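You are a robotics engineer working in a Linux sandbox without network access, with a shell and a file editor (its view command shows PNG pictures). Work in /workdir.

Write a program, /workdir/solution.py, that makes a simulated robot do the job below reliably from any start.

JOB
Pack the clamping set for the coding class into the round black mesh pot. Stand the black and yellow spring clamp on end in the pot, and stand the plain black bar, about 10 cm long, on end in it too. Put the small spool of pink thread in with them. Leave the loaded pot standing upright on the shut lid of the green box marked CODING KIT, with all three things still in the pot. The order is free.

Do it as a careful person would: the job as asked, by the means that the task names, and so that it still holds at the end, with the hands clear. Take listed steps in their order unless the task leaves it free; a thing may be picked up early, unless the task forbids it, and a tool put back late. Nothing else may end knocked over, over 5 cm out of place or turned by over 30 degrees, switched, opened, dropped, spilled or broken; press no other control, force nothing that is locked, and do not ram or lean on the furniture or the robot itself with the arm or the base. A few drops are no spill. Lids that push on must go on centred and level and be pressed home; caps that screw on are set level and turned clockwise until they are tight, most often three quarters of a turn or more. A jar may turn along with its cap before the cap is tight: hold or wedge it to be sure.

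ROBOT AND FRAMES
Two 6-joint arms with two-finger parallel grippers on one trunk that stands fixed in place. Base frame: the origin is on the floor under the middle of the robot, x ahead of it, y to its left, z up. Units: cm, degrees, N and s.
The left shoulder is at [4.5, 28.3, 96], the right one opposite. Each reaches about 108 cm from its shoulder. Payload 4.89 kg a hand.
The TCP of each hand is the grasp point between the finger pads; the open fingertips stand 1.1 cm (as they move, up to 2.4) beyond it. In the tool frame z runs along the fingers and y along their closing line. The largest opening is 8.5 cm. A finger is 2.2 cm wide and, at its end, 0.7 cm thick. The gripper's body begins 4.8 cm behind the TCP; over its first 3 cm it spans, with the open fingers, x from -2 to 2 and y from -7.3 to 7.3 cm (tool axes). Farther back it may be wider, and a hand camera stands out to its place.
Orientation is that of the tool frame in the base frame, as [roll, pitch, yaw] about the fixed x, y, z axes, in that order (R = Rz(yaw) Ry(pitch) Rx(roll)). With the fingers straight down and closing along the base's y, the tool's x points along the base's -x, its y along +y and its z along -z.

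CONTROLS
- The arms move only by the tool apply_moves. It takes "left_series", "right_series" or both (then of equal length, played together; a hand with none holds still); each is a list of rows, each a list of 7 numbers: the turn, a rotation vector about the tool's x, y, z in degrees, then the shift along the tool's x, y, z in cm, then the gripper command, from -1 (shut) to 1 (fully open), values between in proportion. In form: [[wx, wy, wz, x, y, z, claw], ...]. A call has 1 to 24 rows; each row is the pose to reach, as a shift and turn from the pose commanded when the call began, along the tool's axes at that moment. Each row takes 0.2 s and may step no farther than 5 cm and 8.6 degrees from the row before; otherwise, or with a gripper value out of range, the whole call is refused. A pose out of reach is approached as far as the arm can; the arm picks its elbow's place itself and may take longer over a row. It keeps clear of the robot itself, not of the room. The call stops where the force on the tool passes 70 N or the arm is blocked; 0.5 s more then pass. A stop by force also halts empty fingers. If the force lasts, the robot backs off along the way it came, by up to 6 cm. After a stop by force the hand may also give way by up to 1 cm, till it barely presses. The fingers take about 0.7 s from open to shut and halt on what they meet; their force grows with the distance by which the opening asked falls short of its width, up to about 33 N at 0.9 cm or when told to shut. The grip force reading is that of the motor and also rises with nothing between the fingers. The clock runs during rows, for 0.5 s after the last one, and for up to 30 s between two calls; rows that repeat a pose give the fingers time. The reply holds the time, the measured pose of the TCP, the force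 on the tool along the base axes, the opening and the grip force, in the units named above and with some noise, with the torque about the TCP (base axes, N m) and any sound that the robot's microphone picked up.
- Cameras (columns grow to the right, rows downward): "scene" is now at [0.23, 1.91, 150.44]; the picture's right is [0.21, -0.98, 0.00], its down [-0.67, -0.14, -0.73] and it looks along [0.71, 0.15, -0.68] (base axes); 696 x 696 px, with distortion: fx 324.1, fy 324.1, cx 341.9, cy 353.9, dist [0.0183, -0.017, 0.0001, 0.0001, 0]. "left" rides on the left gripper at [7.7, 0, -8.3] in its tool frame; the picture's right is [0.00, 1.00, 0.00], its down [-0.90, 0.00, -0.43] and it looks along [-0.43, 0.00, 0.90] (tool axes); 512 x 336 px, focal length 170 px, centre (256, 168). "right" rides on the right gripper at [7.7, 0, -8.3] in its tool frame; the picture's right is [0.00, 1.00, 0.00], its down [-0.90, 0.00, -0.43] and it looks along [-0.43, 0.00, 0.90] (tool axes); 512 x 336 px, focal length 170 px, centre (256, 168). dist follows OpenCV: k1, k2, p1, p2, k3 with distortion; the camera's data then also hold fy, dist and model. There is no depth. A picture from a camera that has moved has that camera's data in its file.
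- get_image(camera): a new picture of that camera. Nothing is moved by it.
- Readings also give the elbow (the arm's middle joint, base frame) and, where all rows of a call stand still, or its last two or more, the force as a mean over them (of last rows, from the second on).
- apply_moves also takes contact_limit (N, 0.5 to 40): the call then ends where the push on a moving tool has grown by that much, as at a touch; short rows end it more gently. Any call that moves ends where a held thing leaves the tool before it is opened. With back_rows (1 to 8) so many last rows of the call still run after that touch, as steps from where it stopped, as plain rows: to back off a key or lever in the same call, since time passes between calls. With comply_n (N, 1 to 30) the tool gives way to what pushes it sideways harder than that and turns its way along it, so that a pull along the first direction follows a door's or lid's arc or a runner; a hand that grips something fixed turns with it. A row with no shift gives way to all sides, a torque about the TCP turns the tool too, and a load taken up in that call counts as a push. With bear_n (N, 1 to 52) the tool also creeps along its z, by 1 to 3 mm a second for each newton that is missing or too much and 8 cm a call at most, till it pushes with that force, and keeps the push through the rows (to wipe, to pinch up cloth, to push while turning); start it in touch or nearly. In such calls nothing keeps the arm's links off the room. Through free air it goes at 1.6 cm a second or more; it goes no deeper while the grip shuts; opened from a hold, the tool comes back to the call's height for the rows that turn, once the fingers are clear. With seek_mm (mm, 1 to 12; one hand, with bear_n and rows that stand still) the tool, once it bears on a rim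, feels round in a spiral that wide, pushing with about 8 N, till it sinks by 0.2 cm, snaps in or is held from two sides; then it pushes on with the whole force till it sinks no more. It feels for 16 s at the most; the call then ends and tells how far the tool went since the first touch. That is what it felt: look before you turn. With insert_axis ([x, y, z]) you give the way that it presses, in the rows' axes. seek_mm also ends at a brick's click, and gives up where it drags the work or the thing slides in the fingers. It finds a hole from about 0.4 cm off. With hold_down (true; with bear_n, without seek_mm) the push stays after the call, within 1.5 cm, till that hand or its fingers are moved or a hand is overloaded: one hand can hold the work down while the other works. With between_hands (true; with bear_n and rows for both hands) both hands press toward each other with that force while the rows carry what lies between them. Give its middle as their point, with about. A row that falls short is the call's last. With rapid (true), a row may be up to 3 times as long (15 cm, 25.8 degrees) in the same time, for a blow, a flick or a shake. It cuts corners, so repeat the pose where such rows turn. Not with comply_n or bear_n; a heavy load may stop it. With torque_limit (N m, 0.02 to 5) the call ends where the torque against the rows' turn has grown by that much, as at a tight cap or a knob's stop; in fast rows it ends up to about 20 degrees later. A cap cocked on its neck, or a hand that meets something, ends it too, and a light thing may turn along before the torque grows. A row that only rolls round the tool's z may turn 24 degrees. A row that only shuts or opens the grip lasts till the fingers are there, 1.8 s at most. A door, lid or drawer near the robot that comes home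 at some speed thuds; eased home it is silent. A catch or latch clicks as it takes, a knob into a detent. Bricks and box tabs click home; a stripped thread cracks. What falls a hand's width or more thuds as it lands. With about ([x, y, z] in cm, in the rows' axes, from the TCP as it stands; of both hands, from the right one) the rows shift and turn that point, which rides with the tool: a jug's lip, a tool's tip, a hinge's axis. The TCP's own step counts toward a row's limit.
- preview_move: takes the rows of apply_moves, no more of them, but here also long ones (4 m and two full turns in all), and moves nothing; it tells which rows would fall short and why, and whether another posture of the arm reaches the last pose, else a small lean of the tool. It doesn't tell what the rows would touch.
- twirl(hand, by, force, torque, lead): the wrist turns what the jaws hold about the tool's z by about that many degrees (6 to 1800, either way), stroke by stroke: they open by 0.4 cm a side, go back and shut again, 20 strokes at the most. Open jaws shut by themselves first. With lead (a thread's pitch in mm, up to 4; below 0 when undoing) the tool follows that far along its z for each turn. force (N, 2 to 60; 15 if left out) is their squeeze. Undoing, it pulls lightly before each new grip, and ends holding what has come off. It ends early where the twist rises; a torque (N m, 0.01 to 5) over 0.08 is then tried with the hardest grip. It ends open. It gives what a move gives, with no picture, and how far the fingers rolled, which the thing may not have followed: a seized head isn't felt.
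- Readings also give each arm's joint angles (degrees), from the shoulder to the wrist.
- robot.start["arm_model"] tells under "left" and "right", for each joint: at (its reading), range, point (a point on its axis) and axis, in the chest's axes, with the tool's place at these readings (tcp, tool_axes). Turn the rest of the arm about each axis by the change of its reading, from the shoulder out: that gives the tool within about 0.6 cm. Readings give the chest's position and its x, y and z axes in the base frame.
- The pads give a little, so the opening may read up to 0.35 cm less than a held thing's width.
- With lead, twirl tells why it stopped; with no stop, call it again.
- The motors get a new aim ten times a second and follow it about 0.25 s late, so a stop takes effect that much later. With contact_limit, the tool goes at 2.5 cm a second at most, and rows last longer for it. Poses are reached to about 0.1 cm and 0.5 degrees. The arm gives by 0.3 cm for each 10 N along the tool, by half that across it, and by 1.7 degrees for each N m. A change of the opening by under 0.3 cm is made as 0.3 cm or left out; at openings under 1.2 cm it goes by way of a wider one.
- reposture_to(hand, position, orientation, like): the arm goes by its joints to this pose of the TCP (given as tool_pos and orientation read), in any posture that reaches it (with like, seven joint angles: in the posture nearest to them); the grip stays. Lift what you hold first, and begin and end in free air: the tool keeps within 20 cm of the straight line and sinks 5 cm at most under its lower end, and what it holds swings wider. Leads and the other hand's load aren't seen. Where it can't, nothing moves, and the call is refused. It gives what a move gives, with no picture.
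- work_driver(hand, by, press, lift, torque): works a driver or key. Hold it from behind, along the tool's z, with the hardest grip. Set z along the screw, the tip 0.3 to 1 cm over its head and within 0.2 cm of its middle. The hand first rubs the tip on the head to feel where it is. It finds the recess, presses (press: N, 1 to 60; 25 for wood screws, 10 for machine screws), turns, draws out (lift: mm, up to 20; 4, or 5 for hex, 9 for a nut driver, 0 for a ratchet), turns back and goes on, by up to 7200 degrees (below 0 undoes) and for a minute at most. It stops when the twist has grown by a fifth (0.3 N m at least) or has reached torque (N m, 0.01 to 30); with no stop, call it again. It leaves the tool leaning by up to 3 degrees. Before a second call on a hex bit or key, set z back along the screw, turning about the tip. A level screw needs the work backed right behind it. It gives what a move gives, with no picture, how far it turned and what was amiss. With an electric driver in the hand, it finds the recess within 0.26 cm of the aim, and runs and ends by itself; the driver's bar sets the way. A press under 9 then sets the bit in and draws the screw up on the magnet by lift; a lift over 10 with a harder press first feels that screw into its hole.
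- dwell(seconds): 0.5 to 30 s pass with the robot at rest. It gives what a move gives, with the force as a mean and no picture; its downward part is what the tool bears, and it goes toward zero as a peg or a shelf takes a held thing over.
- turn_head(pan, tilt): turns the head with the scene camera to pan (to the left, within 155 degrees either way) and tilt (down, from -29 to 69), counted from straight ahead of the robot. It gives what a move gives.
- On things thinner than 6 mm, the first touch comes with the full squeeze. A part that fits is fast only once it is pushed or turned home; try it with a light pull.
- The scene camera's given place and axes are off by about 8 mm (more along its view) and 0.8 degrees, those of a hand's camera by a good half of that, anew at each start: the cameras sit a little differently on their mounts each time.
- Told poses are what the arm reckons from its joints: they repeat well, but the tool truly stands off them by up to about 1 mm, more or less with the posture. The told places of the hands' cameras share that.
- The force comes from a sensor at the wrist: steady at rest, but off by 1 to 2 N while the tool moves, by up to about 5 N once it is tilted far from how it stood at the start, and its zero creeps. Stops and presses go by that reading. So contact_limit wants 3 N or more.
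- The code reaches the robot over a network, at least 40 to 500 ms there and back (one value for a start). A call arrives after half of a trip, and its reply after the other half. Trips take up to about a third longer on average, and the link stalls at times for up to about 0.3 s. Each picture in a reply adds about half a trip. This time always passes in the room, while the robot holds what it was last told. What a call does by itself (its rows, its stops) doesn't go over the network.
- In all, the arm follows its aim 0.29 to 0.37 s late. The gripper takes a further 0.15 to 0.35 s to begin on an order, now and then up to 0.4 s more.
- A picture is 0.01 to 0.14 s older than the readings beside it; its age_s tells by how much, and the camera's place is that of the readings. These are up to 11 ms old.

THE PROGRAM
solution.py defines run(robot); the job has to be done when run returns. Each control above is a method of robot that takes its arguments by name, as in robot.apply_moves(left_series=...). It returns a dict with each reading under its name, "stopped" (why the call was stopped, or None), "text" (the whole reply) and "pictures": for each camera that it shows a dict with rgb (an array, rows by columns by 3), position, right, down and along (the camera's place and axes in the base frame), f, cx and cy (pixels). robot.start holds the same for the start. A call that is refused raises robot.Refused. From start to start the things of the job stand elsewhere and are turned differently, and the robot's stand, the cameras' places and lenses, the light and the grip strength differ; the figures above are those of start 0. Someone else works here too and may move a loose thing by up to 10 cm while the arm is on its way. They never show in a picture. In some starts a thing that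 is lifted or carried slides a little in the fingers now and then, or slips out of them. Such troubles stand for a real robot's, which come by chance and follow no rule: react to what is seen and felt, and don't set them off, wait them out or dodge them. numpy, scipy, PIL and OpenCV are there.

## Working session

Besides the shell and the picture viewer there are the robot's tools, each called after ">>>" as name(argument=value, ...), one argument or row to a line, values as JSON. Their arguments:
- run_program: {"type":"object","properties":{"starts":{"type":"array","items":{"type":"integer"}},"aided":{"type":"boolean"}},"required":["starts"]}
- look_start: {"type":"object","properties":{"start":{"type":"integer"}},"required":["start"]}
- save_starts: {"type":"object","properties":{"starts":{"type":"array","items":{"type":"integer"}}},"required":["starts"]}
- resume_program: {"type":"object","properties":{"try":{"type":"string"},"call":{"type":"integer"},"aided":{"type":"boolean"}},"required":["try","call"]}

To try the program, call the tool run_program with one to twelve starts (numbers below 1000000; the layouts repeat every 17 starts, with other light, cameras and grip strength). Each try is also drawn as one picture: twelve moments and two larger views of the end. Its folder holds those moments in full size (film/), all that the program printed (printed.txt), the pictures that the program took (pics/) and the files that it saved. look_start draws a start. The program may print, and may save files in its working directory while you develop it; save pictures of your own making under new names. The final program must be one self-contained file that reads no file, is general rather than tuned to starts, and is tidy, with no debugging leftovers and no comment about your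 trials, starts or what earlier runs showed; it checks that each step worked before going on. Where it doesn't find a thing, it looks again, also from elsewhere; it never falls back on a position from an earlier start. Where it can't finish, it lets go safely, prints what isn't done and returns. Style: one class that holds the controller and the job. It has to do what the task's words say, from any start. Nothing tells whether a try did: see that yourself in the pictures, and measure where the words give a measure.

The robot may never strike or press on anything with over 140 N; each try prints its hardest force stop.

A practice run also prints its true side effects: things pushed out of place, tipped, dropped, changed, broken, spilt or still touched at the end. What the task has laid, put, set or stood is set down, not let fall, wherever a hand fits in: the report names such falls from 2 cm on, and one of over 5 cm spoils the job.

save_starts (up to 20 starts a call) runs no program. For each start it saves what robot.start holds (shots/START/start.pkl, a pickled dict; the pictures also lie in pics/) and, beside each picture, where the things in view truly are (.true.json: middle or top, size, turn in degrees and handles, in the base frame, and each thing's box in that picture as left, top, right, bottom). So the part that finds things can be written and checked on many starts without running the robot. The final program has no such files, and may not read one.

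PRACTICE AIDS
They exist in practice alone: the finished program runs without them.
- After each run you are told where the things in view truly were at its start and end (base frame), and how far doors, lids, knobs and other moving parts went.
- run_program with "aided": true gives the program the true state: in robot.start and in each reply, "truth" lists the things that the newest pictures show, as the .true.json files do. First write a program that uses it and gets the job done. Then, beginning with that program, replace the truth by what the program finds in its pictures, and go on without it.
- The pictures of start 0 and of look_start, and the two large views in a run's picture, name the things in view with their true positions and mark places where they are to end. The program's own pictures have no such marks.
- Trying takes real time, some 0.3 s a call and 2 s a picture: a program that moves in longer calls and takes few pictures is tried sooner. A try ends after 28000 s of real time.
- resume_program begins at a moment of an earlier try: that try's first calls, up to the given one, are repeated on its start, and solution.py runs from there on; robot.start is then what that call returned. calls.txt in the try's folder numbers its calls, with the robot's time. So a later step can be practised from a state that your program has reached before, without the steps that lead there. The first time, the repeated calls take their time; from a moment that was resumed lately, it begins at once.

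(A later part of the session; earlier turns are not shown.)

View /workdir/v/a.png

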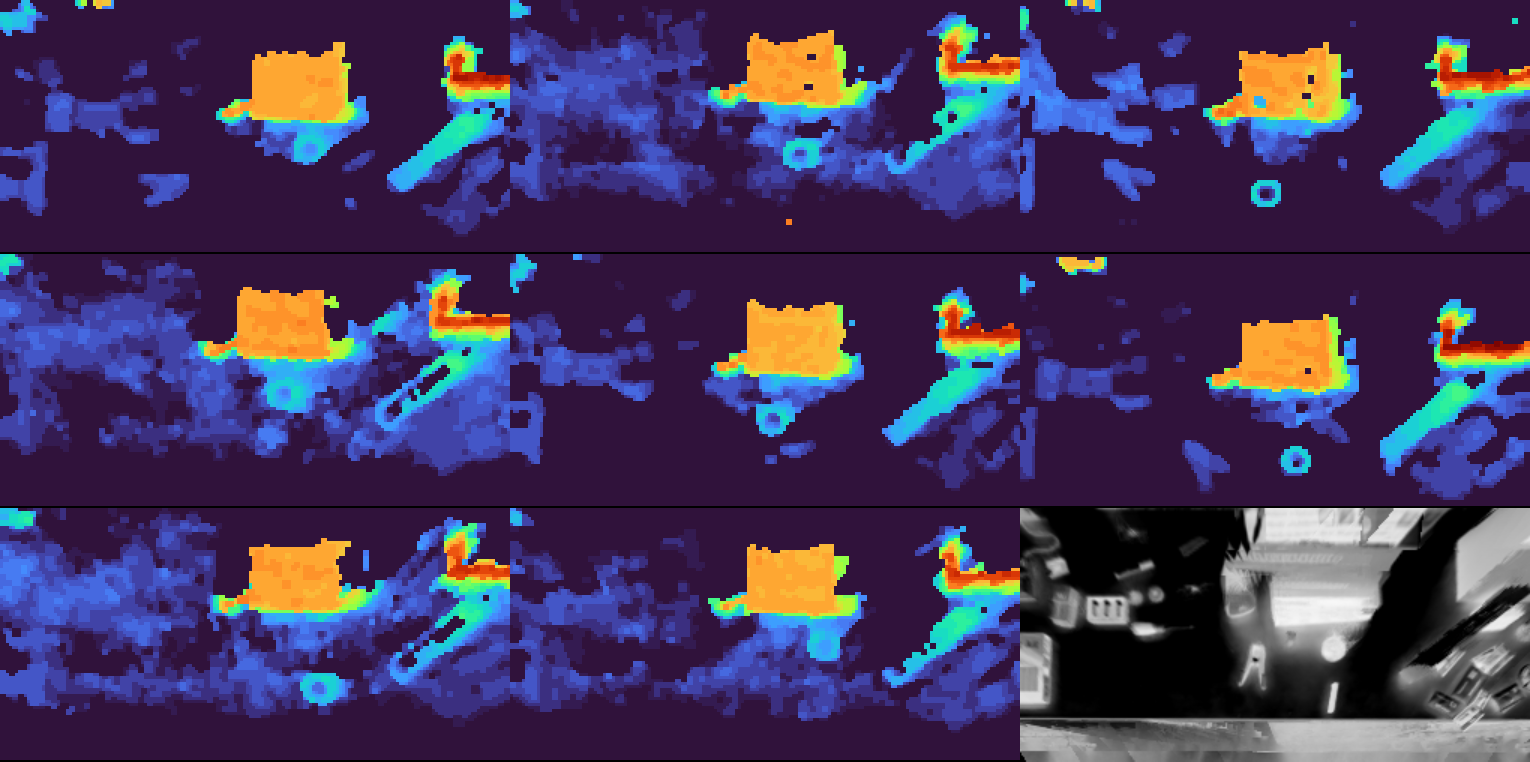

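```bash
cd /workdir && ls -la . src runs | head -80
```

```text
.:
total 84
drwxr-xr-x  8 agent agent 4096 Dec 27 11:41 .
drwxr-xr-x 22 root  root  4096 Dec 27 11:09 ..
-rw-r--r--  1 agent agent 4634 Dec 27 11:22 base.py
-rw-r--r--  1 agent agent 1668 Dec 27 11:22 exp1.py
-rw-r--r--  1 agent agent 3719 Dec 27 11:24 exp2.py
-rw-r--r--  1 agent agent 1283 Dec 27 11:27 exp3.py
-rw-r--r--  1 agent agent  457 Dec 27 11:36 exp4.py
drwxr-xr-x  2 agent agent 4096 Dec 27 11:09 pics
drwxr-xr-x 20 agent agent 4096 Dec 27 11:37 runs
drwxr-xr-x 19 agent agent 4096 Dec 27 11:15 shots
-rw-r--r--  1 agent agent 4705 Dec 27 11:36 solution.py
drwxr-xr-x  2 agent agent 4096 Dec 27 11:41 src
-rw-r--r--  1 agent agent 2207 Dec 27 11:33 st1.py
drwxr-xr-x  3 agent agent 4096 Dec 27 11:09 start0
-rw-r--r--  1 agent agent 2571 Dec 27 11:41 t_vis.py
-rw-r--r--  1 agent agent 1702 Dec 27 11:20 tools.py
drwxr-xr-x  2 agent agent 4096 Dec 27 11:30 v
-rw-r--r--  1 agent agent  519 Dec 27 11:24 vlog.py

runs:
total 80
drwxr-xr-x 20 agent agent 4096 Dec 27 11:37 .
drwxr-xr-x  8 agent agent 4096 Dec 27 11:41 ..
drwxr-xr-x  4 agent agent 4096 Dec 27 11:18 002_start0
drwxr-xr-x  4 agent agent 4096 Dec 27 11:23 003_start0
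drwxr-xr-x  4 agent agent 4096 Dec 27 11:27 004_start0
drwxr-xr-x  4 agent agent 4096 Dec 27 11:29 005_start0
drwxr-xr-x  4 agent agent 4096 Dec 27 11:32 006_start0
drwxr-xr-x  4 agent agent 4096 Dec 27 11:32 006_start15
drwxr-xr-x  4 agent agent 4096 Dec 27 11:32 006_start3
drwxr-xr-x  4 agent agent 4096 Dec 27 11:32 006_start4
drwxr-xr-x  4 agent agent 4096 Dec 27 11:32 006_start6
drwxr-xr-x  4 agent agent 4096 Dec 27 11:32 006_start9
drwxr-xr-x  4 agent agent 4096 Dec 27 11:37 007_start18
drwxr-xr-x  4 agent agent 4096 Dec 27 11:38 007_start19
drwxr-xr-x  4 agent agent 4096 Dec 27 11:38 007_start21
drwxr-xr-x  4 agent agent 4096 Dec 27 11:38 007_start23
drwxr-xr-x  4 agent agent 4096 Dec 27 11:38 007_start24
drwxr-xr-x  4 agent agent 4096 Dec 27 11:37 007_start26
drwxr-xr-x  4 agent agent 4096 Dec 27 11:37 007_start29
drwxr-xr-x  4 agent agent 4096 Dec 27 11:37 007_start32

src:
total 24
drwxr-xr-x 2 agent agent  4096 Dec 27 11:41 .
drwxr-xr-x 8 agent agent  4096 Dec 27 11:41 ..
-rw-r--r-- 1 agent agent  3207 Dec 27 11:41 a_head.py
-rw-r--r-- 1 agent agent 11911 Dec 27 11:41 d_vision.py
```

```bash
cd /workdir && cat src/a_head.py src/d_vision.py
```

```text
"""Pack a spool, a bar and a spring clamp into a mesh pot, and stand the pot on the kit box.

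Lengths are in cm and angles in degrees. Poses are 4 x 4 matrices in the base frame.
Each thing's own frame has its origin at its foot and its z up along it as it stands; a hand
that stands it somewhere comes from its -x side. A thing that lies has that side up.
"""
import itertools

import cv2
import numpy as np
from scipy import ndimage
from scipy.spatial.transform import Rotation

SIDE = {'left': 1, 'right': -1}
UP = np.array([0., 0., 1.])

BENCH = 81.5                          # height of the bench top
MAP_CORNER = np.array([10., -70.])    # the map of the bench, in cells of 1 cm
MAP_SHAPE = (110, 170)

POT_RADIUS, POT_HEIGHT, POT_BORE, POT_FLOOR = 4.0, 9.8, 3.7, 0.4
LENGTH = {'spool': 4.3, 'bar': 10.0, 'clamp': 15.2, 'pot': POT_HEIGHT}
HALF_DEPTH = {'spool': 1.4, 'bar': 0.9, 'clamp': 1.2, 'pot': POT_RADIUS}
FINGERTIP = 2.4                       # beyond the TCP, with the jaws on a slim thing


def frame(position=(0, 0, 0), **turns):
    """A pose at position, turned about its own axes in the order given."""
    pose = np.eye(4)
    for axis, angle in turns.items():
        i, j = {'x': (1, 2), 'y': (2, 0), 'z': (0, 1)}[axis]
        cos, sin = np.cos(np.radians(angle)), np.sin(np.radians(angle))
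        pose[:3, [i, j]] = pose[:3, [i, j]] @ [[cos, -sin], [sin, cos]]
    pose[:3, 3] = position
    return pose


def tool(position, heading=0., tilt=0.):
    """The fingers point down, swung toward heading by tilt, with the camera behind them."""
    return frame(position, z=heading, y=180 - tilt)


def shifted(pose, offset):
    return frame(offset) @ pose


def placed(pose, points):
    return np.asarray(points) @ pose[:3, :3].T + pose[:3, 3]


def toward(heading):
    return np.array([np.cos(np.radians(heading)), np.sin(np.radians(heading)), 0.])


def bearing(vector):
    return np.degrees(np.arctan2(vector[1], vector[0]))


def ring(radius, *heights, count=32):
    return np.array([radius * toward(a) + z * UP for z in heights for a in np.arange(count) * 360 / count])


def lattice(xs, ys, zs):
    return np.array(list(itertools.product(xs, ys, zs)), float)


def sleeve(side):
    """The yellow sleeve on one of the clamp's handles."""
    sections = ((10.85, 1.15, 3.15, 3.85), (14.3, 1.1, 3.75, 4.5), (14.9, 0.8, 3.85, 4.55), (15.2, 0.35, 4.0, 4.5))
    return np.vstack([lattice((-half, half), (side * inner, side * outer), (z,)) for z, half, inner, outer in sections])


# The convex parts by whose outlines a thing is measured, each with the tone that marks it.
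OUTLINES = {
    'spool': [('pink', ring(1.25, 0.35, 3.95)), ('light', ring(1.4, 4.0, 4.3)), ('dark', ring(0.3, 4.3, count=12))],
    'bar': [('dark', lattice((-0.9, 0.9), (-0.8, 0.8), (0, 10)))],
    'clamp': [('yellow', lattice((-1.1, 1.1), (-0.8, 0.8), (0, 2.15))), ('yellow', sleeve(1)), ('yellow', sleeve(-1))],
    'pot': [('dark', ring(POT_RADIUS, 9.3, 9.75)), ('dark', ring(3.93, 0.05, 1.1))],
    'pads': [('dark', lattice((-1.1, 1.1), (4.25 * side, 4.97 * side), (-2.65, 1.1))) for side in (1, -1)],
}


class GiveUp(Exception):
    """The job cannot be taken any further."""


class PotPacker:

    # ------------------------------------------------------------------ pictures

    def look(self, hand):
        """A new picture of the hand's camera, with its place corrected and its tones sorted out."""
        return self.prepare(hand, self.robot.get_image(camera=hand)['pictures'][hand])

    def prepare(self, hand, picture):
        axes = np.array([picture['right'], picture['down'], picture['along']])
        view = {'axes': axes, 'position': picture['position'] + self.mount_error[hand] @ axes,
                'f': picture['f'], 'centre': np.array([picture['cx'], picture['cy']]) - 0.5, 'rgb': picture['rgb']}
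        rgb = cv2.GaussianBlur(picture['rgb'].astype(np.float32), (0, 0), 0.6) * self.white_gain[hand]
        red, green, blue = cv2.split(rgb)
        grey = (red + green + blue) / 3
        view['light'] = np.minimum(grey / np.float32(np.percentile(grey[:200], 80) + 1), 1.5)
        view['dark'] = 1 - np.minimum(view['light'], 1)
        view['yellow'] = np.clip((np.minimum(green, 3 * red - 2.2 * green) - blue) / (red + 20) * 4 - 0.7, 0, 1)
        view['pink'] = np.clip(np.minimum(red - green, 5 * (blue - green) + 0.1 * red) / (red + 20) * 3 - 0.15, 0, 1)
        return view

    @staticmethod
    def project(view, points):
        local = (points - view['position']) @ view['axes'].T
        return (view['centre'] + view['f'] * local[..., :2] / np.maximum(local[..., 2:], 0.1)).astype(np.float32)

    @staticmethod
    def sample(image, pixels):
        return cv2.remap(image, pixels.astype(np.float32), None, cv2.INTER_LINEAR, borderMode=cv2.BORDER_REPLICATE)

    def outline(self, view, corners, spacing=3.):
        """Points in space along the outline of a convex part, and their outward normals in the picture."""
        pixels = self.project(view, corners)
        hull = cv2.convexHull(pixels, returnPoints=False)[:, 0]
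        sides = np.roll(pixels[hull], -1, 0) - pixels[hull]
        lengths = np.linalg.norm(sides, axis=1) + 1e-6
        count = int(np.clip(lengths.sum() / spacing, 6, 70))
        along = np.interp((np.arange(count) + 0.5) / count * lengths.sum(),
                          np.r_[0, np.cumsum(lengths)], np.arange(len(hull) + 1))
        side, share = along.astype(int), (along % 1)[:, None]
        points = corners[hull[side]] * (1 - share) + corners[np.roll(hull, -1)[side]] * share
        return points, sides[side][:, ::-1] * [1, -1] / lengths[side, None]

    def contrast(self, view, tone, points, normals, reach):
        """By how much the tone is stronger just inside the outline than just outside it."""
        pixels = self.project(view, points)
        return self.sample(view[tone], pixels - reach * normals) - self.sample(view[tone], pixels + reach * normals)

    def fit(self, view, name, pose, pivot, spread):
        """Move a thing's pose till its outlines lie on the picture's edges.

        The pose may shift and turn in the axes of pivot; spread tells how far that is to be expected
        (three shifts, three turns). Returns the pose and each part's share of outline that was found.
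        """
        spread = np.array(spread, float)
        random = np.random.default_rng(0)
        held = np.linalg.inv(pivot) @ pose
        best, scatter = np.zeros(6), np.eye(6)

        def pivots(draws):
            moves = np.tile(np.eye(4), (len(draws), 1, 1))
            moves[:, :3, :3] = Rotation.from_rotvec(draws[:, 3:] * spread[3:], degrees=True).as_matrix()
            moves[:, :3, 3] = draws[:, :3] * spread[:3]
            return pivot @ moves

        def scores(draws, reach):
            now, tried = pivots(best[None])[0], pivots(draws)
            for tone, corners in OUTLINES[name]:
                points, normals = self.outline(view, placed(now @ held, corners))
                points = placed(np.linalg.inv(now), points) @ tried[:, :3, :3].transpose(0, 2, 1) + tried[:, None, :3, 3]
                yield self.contrast(view, tone, points, normals, reach)

        for reach, count in ((4, 3000), (3, 1000), (2, 600), (2, 600), (1.5, 600), (1.5, 600), (1.2, 600), (1.2, 600)):
            draws = best + random.standard_normal((count, 6)) @ scatter
            draws[0] = best
            merit = np.hstack(list(scores(draws, reach))).mean(1) - 0.002 * (draws ** 2).sum(1)
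            elite = draws[np.argsort(-merit)[:25]]
            best = elite[0]
            scatter = 1.3 * np.linalg.cholesky((elite - best).T @ (elite - best) / 25 + 1e-5 * np.eye(6)).T
        found = [float((part > 0.15).mean()) for part in scores(best[None], 2)]
        return pivots(best[None])[0] @ held, found

    def calibrate(self, hand, pictures, pose):
        """Take the camera's colour cast from the bench, and its true place from the open fingertips.

        The last of the pictures was taken with the tool at pose.
        """
        pixels = np.vstack([p['rgb'][70:200].reshape(-1, 3) for p in pictures]).astype(np.float32)
        grey = pixels.mean(1)
        bench = np.median(pixels[(grey > np.percentile(grey, 45)) & (grey < np.percentile(grey, 90))], axis=0)
        self.white_gain[hand] = bench.mean() / bench
        self.mount_error[hand] = np.zeros(3)
        view = self.prepare(hand, dict(pictures[-1], rgb=np.max([p['rgb'] for p in pictures], axis=0)))
        seen, found = self.fit(view, 'pads', pose, pose, (0.5, 0.5, 0.5, 0, 0, 0))
        self.mount_error[hand] = view['axes'] @ (pose[:3, 3] - seen[:3, 3])
        return min(found) > 0.3

    # ------------------------------------------------------------------ the bench as a whole

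    def plan_view(self, views, tone, height, cell=0.5):
        """The tone on a level plane as most of the views see it, on the map's grid."""
        xs, ys = np.meshgrid(*(c + np.arange(0, n, cell) for c, n in zip(MAP_CORNER, MAP_SHAPE)), indexing='ij')
        layers = []
        for view in views:
            pixels = self.project(view, np.dstack([xs, ys, np.full_like(xs, height)]))
            seen = (np.abs(pixels[..., 0] - 255.5) < 255) & (pixels[..., 1] > 0) & self.clear_of_hand(pixels)
            layers.append(np.where(seen, self.sample(view[tone], pixels), np.inf))
        layers = np.sort(layers, axis=0)
        count = np.isfinite(layers).sum(0)[None]
        middle = (np.take_along_axis(layers, (count - 1) // 2, 0) + np.take_along_axis(layers, count // 2 % len(views), 0)) / 2
        return np.where(count[0] > 0, middle[0], 0).astype(np.float32)

    @staticmethod
    def clear_of_hand(pixels):
        """Whether the open gripper leaves these pixels of its own camera free."""
        aside = np.abs(pixels[..., 0] - 255.5)
        return pixels[..., 1] < np.interp(aside, [0, 40, 50, 90, 130, 256], [280, 280, 190, 190, 240, 265])

    def search(self, name, views):
        """The likeliest pose of a thing on the bench, and how well the views bear it out (0 to 1)."""
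        planes = {}

        def tone(kind, height, points, yaw=0):
            if (kind, height) not in planes:
                planes[kind, height] = np.pad(self.plan_view(views, kind, BENCH + height), 24, mode='edge')
            plane = planes[kind, height]
            cells = np.rint(placed(frame(z=yaw), points)[:, :2] * 2).astype(int) + 24
            return np.mean([plane[i:i + plane.shape[0] - 48, j:j + plane.shape[1] - 48] for i, j in cells], axis=0)

        def spool(_):
            return 1.5 * (tone('pink', 1.6, ring(0.5, 0, count=4)) - 3 * tone('pink', 1.6, ring(4, 0, count=12)))

        def pot(_):
            def step(height, inside, outside):
                sectors = [tone('dark', height, a) - tone('dark', height, b) for a, b in
                           zip(np.split(ring(inside, 0), 4), np.split(ring(outside, 0), 4))]
                return np.mean(np.sort(sectors, axis=0)[:3], axis=0)
            return 2 * np.minimum(step(0.6, 3.2, 5.2), step(9.6, 3.8, 5.0) * 1.5) * tone('dark', 0.6, ring(2, 0, count=8))

        def bar(yaw):
            body = [tone('dark', 1.3, lattice(xs, [0], [0]), yaw) for xs in ((-4, -3), (-1.5, 0, 1.5), (3, 4))]
            around = [tone('dark', 1.3, lattice(xs, ys, [0]), yaw) for xs, ys in
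                      (((-4, -2, 0, 2, 4), [2.2]), ((-4, -2, 0, 2, 4), [-2.2]), ([6.3], (-1, 0, 1)), ([-6.3], (-1, 0, 1)))]
            return 1.5 * (np.min(body, axis=0) - np.mean(np.sort(around, axis=0)[2:], axis=0)) * np.min(body, axis=0)

        def clamp(yaw):
            tips = [tone('yellow', 1.8, lattice(xs, [y], [0]), yaw) for xs, y in
                    (((-7, -6.2), 0), ((4.3, 5.4, 6.5), 4.05), ((4.3, 5.4, 6.5), -4.05))]
            arms = lattice((-3.5, -1.5, 0.5, 2), (-2.1, 2.1), [0])
            gap = lattice((4.5, 6, 7.5), (-1, 1), [0])
            shade = np.clip(4 * (tone('dark', 1.8, arms, yaw) - tone('dark', 1.8, gap, yaw)), 0, 1)
            return (np.min(tips, axis=0) - 2 * tone('yellow', 1.8, np.vstack([arms, gap]), yaw)) * shade

        score, yaws = {'spool': (spool, [0]), 'pot': (pot, [0]),
                       'bar': (bar, range(0, 180, 6)), 'clamp': (clamp, range(0, 360, 5))}[name]
        maps = np.array([score(yaw) for yaw in yaws])
        turn, i, j = np.unravel_index(np.argmax(maps), maps.shape)
        middle = np.r_[MAP_CORNER + [i / 2, j / 2], BENCH]
        self.maps = maps
        pose = frame(middle) if len(yaws) == 1 else self.lying(name, middle, yaws[turn])
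        return pose, float(maps[turn, i, j])

    @staticmethod
    def lying(name, middle, yaw):
        """The pose of a thing that lies on the bench with its top end toward yaw."""
        return frame([*middle[:2], BENCH + HALF_DEPTH[name]], z=yaw, y=90) @ frame([0, 0, -LENGTH[name] / 2])

    def stereo_heights(self, views):
        """Heights over the bench, from a row of views that the camera took going sideways."""
        matcher = cv2.StereoSGBM_create(0, 96, 5, P1=200, P2=800, disp12MaxDiff=1, preFilterCap=31, uniquenessRatio=12,
                                        speckleWindowSize=60, speckleRange=1, mode=cv2.STEREO_SGBM_MODE_HH)
        votes = np.zeros((*MAP_SHAPE, 50), int)
        for first, second in zip(views[1:], views):
            base = second['position'] - first['position']
            axes = Rotation.align_vectors([[1, 0, 0], [0, 0, 1]], [base, first['axes'][2]], [np.inf, 1])[0].as_matrix()
            lens = np.array([[first['f'], 0, first['centre'][0]], [0, first['f'], first['centre'][1]], [0, 0, 1]])
            pair = []
            for view in (first, second):
                image = (255 * (cv2.GaussianBlur(view['rgb'], (0, 0), 0.7) / 255) ** 0.6).astype(np.uint8)
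                image = cv2.warpPerspective(image, lens @ axes @ view['axes'].T @ np.linalg.inv(lens), image.shape[1::-1])
                pair.append(cv2.copyMakeBorder(image, 0, 0, 96, 0, cv2.BORDER_REPLICATE))
            disparity = matcher.compute(*pair)[:, 96:] / 16
            bare = cv2.erode((first['dark'] < 0.45).astype(np.uint8), np.ones((3, 3))) > 0
            bare &= np.ptp(first['rgb'] * self.white_gain['left'], axis=2) < 0.13 * first['rgb'].max(2)
            rows, columns = np.nonzero((disparity > 12) & ~bare)
            shift = disparity[rows, columns]
            valid = (columns > shift + 2) & self.clear_of_hand(np.c_[columns, rows]) \
                & self.clear_of_hand(np.c_[columns - shift, rows])
            rays = np.c_[columns, rows, np.ones_like(rows)] @ np.linalg.inv(lens).T @ axes
            points = first['position'] + rays * (first['f'] * np.linalg.norm(base) / shift)[:, None]
            cells = np.rint(points - [*MAP_CORNER, BENCH]).astype(int)
            hit = np.zeros(votes.shape, bool)
            hit[tuple(cells[valid & ((cells >= 0) & (cells < votes.shape)).all(1)].T)] = True
            votes += ndimage.maximum_filter(hit, (1, 1, 3))
        heights = ((votes >= 2) * (np.arange(50) - 0.5)).max(2)
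        return ndimage.grey_opening(ndimage.grey_closing(heights, (2, 2)), (2, 2))
```

```bash
cd /workdir && cat base.py t_vis.py tools.py vlog.py solution.py
```

```text
import numpy as np, pickle, cv2
from scipy.spatial.transform import Rotation

UP = np.array([0., 0., 1.])
SIDE = {'left': 1, 'right': -1}

def frame(position=(0, 0, 0), **turns):
    T = np.eye(4)
    for axis, angle in turns.items():
        T[:3, :3] = T[:3, :3] @ Rotation.from_euler(axis, angle, degrees=True).as_matrix()
    T[:3, 3] = position
    return T

def tool(position, heading=0., tilt=0., flip=False):
    return frame(position, z=heading, y=180 - tilt) @ frame(z=180 * flip)

def shifted(T, d):
    return frame(d) @ T

class Base:
    def __init__(s, robot):
        s.robot = robot; s.state = robot.start; s.claw = {'left': 1., 'right': 1.}; s.log = []
        s.aim = {h: s.pose(h) for h in SIDE}
        s.truth = {t['name']: t for t in robot.start.get('truth', [])}
    def pose(s, h):
        T = frame(s.state[h + '_tool_pos']); T[:3, :3] = Rotation.from_euler('xyz', s.state[h + '_orientation'], degrees=True).as_matrix()
        return T
    def ik(s, h, T):
        sd = SIDE[h]; z = T[:3, 2]; W = T[:3, 3] - 24.2 * z - [6, 42 * sd, 96]
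        rho = np.hypot(*W[:2])
        if rho < 20: return None
        phi = np.arctan2(W[1], W[0]) + np.arcsin(sd * 13.4 / rho)
        r = np.array([np.cos(phi), np.sin(phi), 0]); n = np.cross(UP, r)
        beta = np.arctan2(-z @ r, -z[2]); a6 = np.cos(beta) * r - np.sin(beta) * UP
        V = W - 10 * a6; x, y = V @ r, V[2]
        c = (x * x + y * y - 42.5 ** 2 - 39.2 ** 2) / (2 * 42.5 * 39.2)
        if abs(c) > 1: return None
        q4 = np.arccos(c); q2 = np.arctan2(x, y) - np.arctan2(39.2 * np.sin(q4), 42.5 + 39.2 * c)
        q7 = -sd * np.arctan2(np.cross(-a6, T[:3, 0]) @ z, -a6 @ T[:3, 0])
        return np.degrees([-sd * phi, q2, q4, q2 + q4 - beta, np.pi / 2 + sd * np.arcsin(z @ n), q7])
    def fk(s, h, q):
        sd = SIDE[h]
        T = frame([6, 42 * sd, 96], z=-sd * q[0], y=q[1]) @ frame([0, 0, 42.5], y=q[2]) @ frame([0, 0, 39.2], y=-q[3])
        T = T @ frame([10, -13.4 * sd, 0], x=sd * (q[4] - 90), y=180, z=-sd * q[5])
        return T @ frame([0, 0, 24.2])
    def play(s, h, poses, claw=None, **opts):
        if claw is not None: s.claw[h] = claw
        for i in range(0, len(poses), 24):
            part = poses[i:i + 24]; inv = np.linalg.inv(s.aim[h]); rows = []
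            for T in part:
                D = inv @ T
                rows.append([*map(float, Rotation.from_matrix(D[:3, :3]).as_rotvec(degrees=True)), *map(float, D[:3, 3]), float(s.claw[h])])
            s.state = s.robot.apply_moves(**{h + '_series': rows}, **opts)
            D = np.linalg.inv(part[-1]) @ s.pose(h)
            print(h, 't', s.state['time'], 'at', s.state[h + '_tool_pos'], 'err', np.round(s.pose(h)[:3, 3] - part[-1][:3, 3], 2), np.round(Rotation.from_matrix(D[:3, :3]).as_rotvec(degrees=True), 1), 'F', s.state[h + '_contact_force'], 'op', s.state[h + '_opening'], s.state[h + '_grasp_force'], s.state['stopped'] or '', [l for l in s.state['text'].split('\n') if 'sound' in l or 'heard' in l] or '')
            if s.state['stopped']:
                s.aim[h] = s.pose(h); return False
            s.aim[h] = part[-1]
        return True
    def line(s, h, T, step=3., turn=7., claw=None, **opts):
        A = s.aim[h]; w = Rotation.from_matrix(A[:3, :3].T @ T[:3, :3]).as_rotvec(); d = T[:3, 3] - A[:3, 3]
        n = max(1, int(np.ceil(max(np.degrees(np.linalg.norm(w)) / turn, np.linalg.norm(d) / step))))
        poses = []
        for k in np.arange(1, n + 1) / n:
            P = frame(A[:3, 3] + k * d); P[:3, :3] = A[:3, :3] @ Rotation.from_rotvec(k * w).as_matrix(); poses.append(P)
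        return s.play(h, poses, claw, **opts)
    def travel(s, h, T, step=4., turn=7.5, claw=None):
        a, b = s.ik(h, s.aim[h]), s.ik(h, T); n = 1
        while True:
            P = [s.fk(h, a + (b - a) * k / n) for k in range(n + 1)]
            D = [np.linalg.inv(p) @ q for p, q in zip(P, P[1:])]
            worst = max(max(np.linalg.norm(d[:3, 3]) / step, np.degrees(Rotation.from_matrix(d[:3, :3]).magnitude()) / turn) for d in D)
            if worst <= 1: break
            n = max(n + 1, int(n * worst))
        return s.play(h, P[1:], claw)
    def jaws(s, h, width):
        return s.play(h, [s.aim[h]], float(np.clip(width / 4.25 - 1, -1, 1)))
    def look(s, c, tag=''):
        r = s.robot.get_image(camera=c); s.state = r
        for t in r.get('truth', []): s.truth[t['name']] = t
        s.log.append((tag, c, r))
        return r['pictures'][c]
    def show(s, *names):
        for n in names: t = s.truth[n]; print('   TRUTH', n, t['centre'], 'yaw', t['yaw'], 'tilt', t['tilt'], t['foot_top_z'], t.get('handles', ''))
import glob, sys, time
from tools import *
exec(open('src/a_head.py').read()+"    def __init__(self): self.mount_error={h:np.zeros(3) for h in SIDE}; self.white_gain={h:np.ones(3,np.float32) for h in SIDE}\n"+open('src/d_vision.py').read())
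NAMES={'spool':'thread spool','pot':'pen pot','bar':'black spacer bar','clamp':'spring clamp'}
def toolpose(p):
    M=np.array([[0,1,0],[-0.9026,0,-0.4305],[-0.4305,0,0.9026]]); R=np.array([p['right'],p['down'],p['along']]).T@M
    T=np.eye(4); T[:3,:3]=R; T[:3,3]=p['position']-R@[7.7,0,-8.35]; return T
def truepose(n,t):
    if n in('spool','pot'): return frame([*t['centre'][:2],t['foot_top_z'][0]])
    if n=='bar': return PotPacker.lying(n,t['centre'],t['yaw']+90)
    return PotPacker.lying(n,placed(frame(t['centre'],z=t['yaw']),[0,-1.95,0]),t['yaw']+180)
def overlay(j,v,name,pose,sc=3,half=70):
    im=cv2.resize((255*(v['rgb'][:,:,::-1]/255.)**.7).astype(np.uint8),None,fx=sc,fy=sc,interpolation=cv2.INTER_CUBIC); allp=[]
    for tone,c in OUTLINES[name]:
        P,N=j.outline(v,placed(pose,c)); p=j.project(v,P); allp.append(p)
        for q in p: cv2.circle(im,tuple(int(a) for a in (q+.5)*sc),1,(0,0,255) if tone!='pink' else (0,255,0),-1)
    m=(np.vstack(allp).min(0)+np.vstack(allp).max(0))/2
    return cv2.getRectSubPix(im,(int(2*half*sc),int(2*half*sc)),tuple(float(a) for a in m*sc))
if __name__=='__main__':
  out=[]
  for d in sorted(glob.glob('runs/007_*')):
    L=pickle.load(open(d+'/log.pkl','rb')); j=PotPacker(); T={}
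    for t,c,r in L: T.update({x['name']:x for x in r['truth']})
    for h in SIDE:
        P=[r['pictures'][c] for t,c,r in L if t=='A' and c==h]
        t0=time.time(); ok=j.calibrate(h,P,toolpose(P[-1])); print(h,ok,np.round(j.mount_error[h],2),end=' ')
    V=[j.prepare(c,r['pictures'][c]) for t,c,r in L]; print()
    for n in NAMES:
        t0=time.time(); p,s=j.search(n,V); tp=truepose(n,T[NAMES[n]]); mid=[0,0,LENGTH[n]/2]
        m=j.maps.max(0); i,k=np.unravel_index(m.argmax(),m.shape); m[max(i-16,0):i+16,max(k-16,0):k+16]=0
        print('   ',n,np.round(placed(p,mid)-placed(tp,mid),1)[:2],round(np.degrees(np.arccos(np.clip(p[:3,2]@tp[:3,2],-1,1)))),'score %.2f next %.2f'%(s,m.max()),end='')
    print(' %.1f'%(time.time()-t0))
    H=j.stereo_heights(V[:9])
    out.append(cv2.resize(cv2.applyColorMap(np.clip(H[:25:-1,::-1]*7,0,255).astype(np.uint8),cv2.COLORMAP_TURBO),None,fx=3,fy=3,interpolation=0))
  out.append(cv2.resize(cv2.cvtColor((np.clip(j.plan_view(V,'dark',82.5),0,1)*255).astype(np.uint8)[:50:-1,::-1],8),None,fx=1.5,fy=1.5))
  sheet(out,3,'v/a.png')
import numpy as np, cv2, json, pickle
from scipy.spatial.transform import Rotation as Rot
def load(path):
    d=json.load(open(path.replace('.png','.json'))); d={k:(np.array(v) if isinstance(v,list) else v) for k,v in d.items()}
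    d['rgb']=cv2.imread(path)[:,:,::-1].copy(); return d
def proj(c,P):
    D=np.asarray(P,float)-c['position']; z=D@c['along']; x=D@c['right']/z; y=D@c['down']/z
    if 'dist' in c:
        k1,k2,p1,p2,k3=c['dist']; r=x*x+y*y; s=1+k1*r+k2*r*r+k3*r**3
        x,y=x*s+2*p1*x*y+p2*(r+2*x*x),y*s+p1*(r+2*y*y)+2*p2*x*y
    return np.stack([c['cx']+c['f']*x,c['cy']+c.get('fy',c['f'])*y],-1)
def ortho(c,centre,z,half=10,res=0.025,yaw=0):
    g=np.arange(-half,half,res); u,v=np.meshgrid(g,-g); a=np.radians(yaw)
    P=np.stack([centre[0]+u*np.cos(a)-v*np.sin(a),centre[1]+u*np.sin(a)+v*np.cos(a),np.full_like(u,z)],-1)
    m=proj(c,P).astype(np.float32)
    im=cv2.remap(c['rgb'][:,:,::-1].copy(),m[...,0],m[...,1],cv2.INTER_CUBIC)
    return im
def grid(im,res=0.025):
    o=im.copy(); n=int(round(1/res))
    for k in range(0,im.shape[0],n):
        col=(0,0,255) if k==im.shape[0]//2 else (255,200,0)
        cv2.line(o,(k,0),(k,9999),col,1); cv2.line(o,(0,k),(9999,k),col,1)
    return cv2.addWeighted(im,0.7,o,0.3,0)
def sheet(ims,cols,path,scale=1):
    h=max(i.shape[0] for i in ims); w=max(i.shape[1] for i in ims)
    ims=[cv2.copyMakeBorder(i,0,h-i.shape[0],0,w-i.shape[1],0) for i in ims]
    while len(ims)%cols: ims.append(np.zeros_like(ims[0]))
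    s=np.vstack([np.hstack(ims[i:i+cols]) for i in range(0,len(ims),cols)])
    if scale!=1: s=cv2.resize(s,None,fx=scale,fy=scale,interpolation=cv2.INTER_AREA if scale<1 else cv2.INTER_CUBIC)
    cv2.imwrite(path,s)
import sys; from tools import *
L=pickle.load(open(f'runs/{sys.argv[1]}/log.pkl','rb')); cols=int(sys.argv[2]); sc=float(sys.argv[3]); idx=[int(a) for a in sys.argv[4:]] or range(len(L))
ims=[]
for i in idx:
    tag,c,r=L[i]; im=r['pictures'][c]['rgb'][:,:,::-1]
    if c=='scene': im=im[200:536,100:612]
    im=(255*(im/255.)**0.7).astype(np.uint8); im=cv2.resize(im,None,fx=sc,fy=sc,interpolation=cv2.INTER_CUBIC)
    cv2.putText(im,f'{i} {c} {tag}',(5,18),0,.6,(0,0,255),2); ims.append(im)
sheet(ims,cols,'v/a.png')
import numpy as np, pickle, cv2
from scipy.spatial.transform import Rotation

UP = np.array([0., 0., 1.])
SIDE = {'left': 1, 'right': -1}

def frame(position=(0, 0, 0), **turns):
    T = np.eye(4)
    for axis, angle in turns.items():
        T[:3, :3] = T[:3, :3] @ Rotation.from_euler(axis, angle, degrees=True).as_matrix()
    T[:3, 3] = position
    return T

def tool(position, heading=0., tilt=0., flip=False):
    return frame(position, z=heading, y=180 - tilt) @ frame(z=180 * flip)

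def shifted(T, d):
    return frame(d) @ T

class Base:
    def __init__(s, robot):
        s.robot = robot; s.state = robot.start; s.claw = {'left': 1., 'right': 1.}; s.log = []
        s.aim = {h: s.pose(h) for h in SIDE}
        s.truth = {t['name']: t for t in robot.start.get('truth', [])}
    def pose(s, h):
        T = frame(s.state[h + '_tool_pos']); T[:3, :3] = Rotation.from_euler('xyz', s.state[h + '_orientation'], degrees=True).as_matrix()
        return T
    def ik(s, h, T):
        sd = SIDE[h]; z = T[:3, 2]; W = T[:3, 3] - 24.2 * z - [6, 42 * sd, 96]
        rho = np.hypot(*W[:2])
        if rho < 20: return None
        phi = np.arctan2(W[1], W[0]) + np.arcsin(sd * 13.4 / rho)
        r = np.array([np.cos(phi), np.sin(phi), 0]); n = np.cross(UP, r)
        beta = np.arctan2(-z @ r, -z[2]); a6 = np.cos(beta) * r - np.sin(beta) * UP
        V = W - 10 * a6; x, y = V @ r, V[2]
        c = (x * x + y * y - 42.5 ** 2 - 39.2 ** 2) / (2 * 42.5 * 39.2)
        if abs(c) > 1: return None
        q4 = np.arccos(c); q2 = np.arctan2(x, y) - np.arctan2(39.2 * np.sin(q4), 42.5 + 39.2 * c)
        q7 = -sd * np.arctan2(np.cross(-a6, T[:3, 0]) @ z, -a6 @ T[:3, 0])
        return np.degrees([-sd * phi, q2, q4, q2 + q4 - beta, np.pi / 2 + sd * np.arcsin(z @ n), q7])
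    def fk(s, h, q):
        sd = SIDE[h]
        T = frame([6, 42 * sd, 96], z=-sd * q[0], y=q[1]) @ frame([0, 0, 42.5], y=q[2]) @ frame([0, 0, 39.2], y=-q[3])
        T = T @ frame([10, -13.4 * sd, 0], x=sd * (q[4] - 90), y=180, z=-sd * q[5])
        return T @ frame([0, 0, 24.2])
    def play(s, h, poses, claw=None, **opts):
        if claw is not None: s.claw[h] = claw
        for i in range(0, len(poses), 24):
            part = poses[i:i + 24]; inv = np.linalg.inv(s.aim[h]); rows = []
            for T in part:
                D = inv @ T
                rows.append([*map(float, Rotation.from_matrix(D[:3, :3]).as_rotvec(degrees=True)), *map(float, D[:3, 3]), float(s.claw[h])])
            s.state = s.robot.apply_moves(**{h + '_series': rows}, **opts)
            D = np.linalg.inv(part[-1]) @ s.pose(h)
            pass
            if s.state['stopped']:
                s.aim[h] = s.pose(h); return False
            s.aim[h] = part[-1]
        return True
    def line(s, h, T, step=3., turn=7., claw=None, **opts):
        A = s.aim[h]; w = Rotation.from_matrix(A[:3, :3].T @ T[:3, :3]).as_rotvec(); d = T[:3, 3] - A[:3, 3]
        n = max(1, int(np.ceil(max(np.degrees(np.linalg.norm(w)) / turn, np.linalg.norm(d) / step))))
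        poses = []
        for k in np.arange(1, n + 1) / n:
            P = frame(A[:3, 3] + k * d); P[:3, :3] = A[:3, :3] @ Rotation.from_rotvec(k * w).as_matrix(); poses.append(P)
        return s.play(h, poses, claw, **opts)
    def travel(s, h, T, step=4., turn=7.5, claw=None):
        a, b = s.ik(h, s.aim[h]), s.ik(h, T); n = 1
        while True:
            P = [s.fk(h, a + (b - a) * k / n) for k in range(n + 1)]
            D = [np.linalg.inv(p) @ q for p, q in zip(P, P[1:])]
            worst = max(max(np.linalg.norm(d[:3, 3]) / step, np.degrees(Rotation.from_matrix(d[:3, :3]).magnitude()) / turn) for d in D)
            if worst <= 1: break
            n = max(n + 1, int(n * worst))
        return s.play(h, P[1:], claw)
    def jaws(s, h, width):
        return s.play(h, [s.aim[h]], float(np.clip(width / 4.25 - 1, -1, 1)))
    def look(s, c, tag=''):
        r = s.robot.get_image(camera=c); s.state = r
        for t in r.get('truth', []): s.truth[t['name']] = t
        s.log.append((tag, c, r))
        return r['pictures'][c]
    def show(s, *names):
        for n in names: t = s.truth[n]; print('   TRUTH', n, t['centre'], 'yaw', t['yaw'], 'tilt', t['tilt'], t['foot_top_z'], t.get('handles', ''))
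def run(robot):
    j = Base(robot); L, R = 'left', 'right'
    j.travel(R, tool([30, -48, 120]))
    for y in range(62, -19, -10):
        j.travel(L, tool([49, y, 131], 0, 18)); j.look(L, 'B')
    for y in (12, 30, 48):
        j.travel(L, tool([43, y, 112], 0, 0)); j.look(L, 'A')
    j.travel(L, tool([30, 48, 120]))
    for y in (-20, -5, 10):
        j.travel(R, tool([43, y, 112], 0, 0)); j.look(R, 'A')
    pickle.dump(j.log, open('log.pkl', 'wb'))
```

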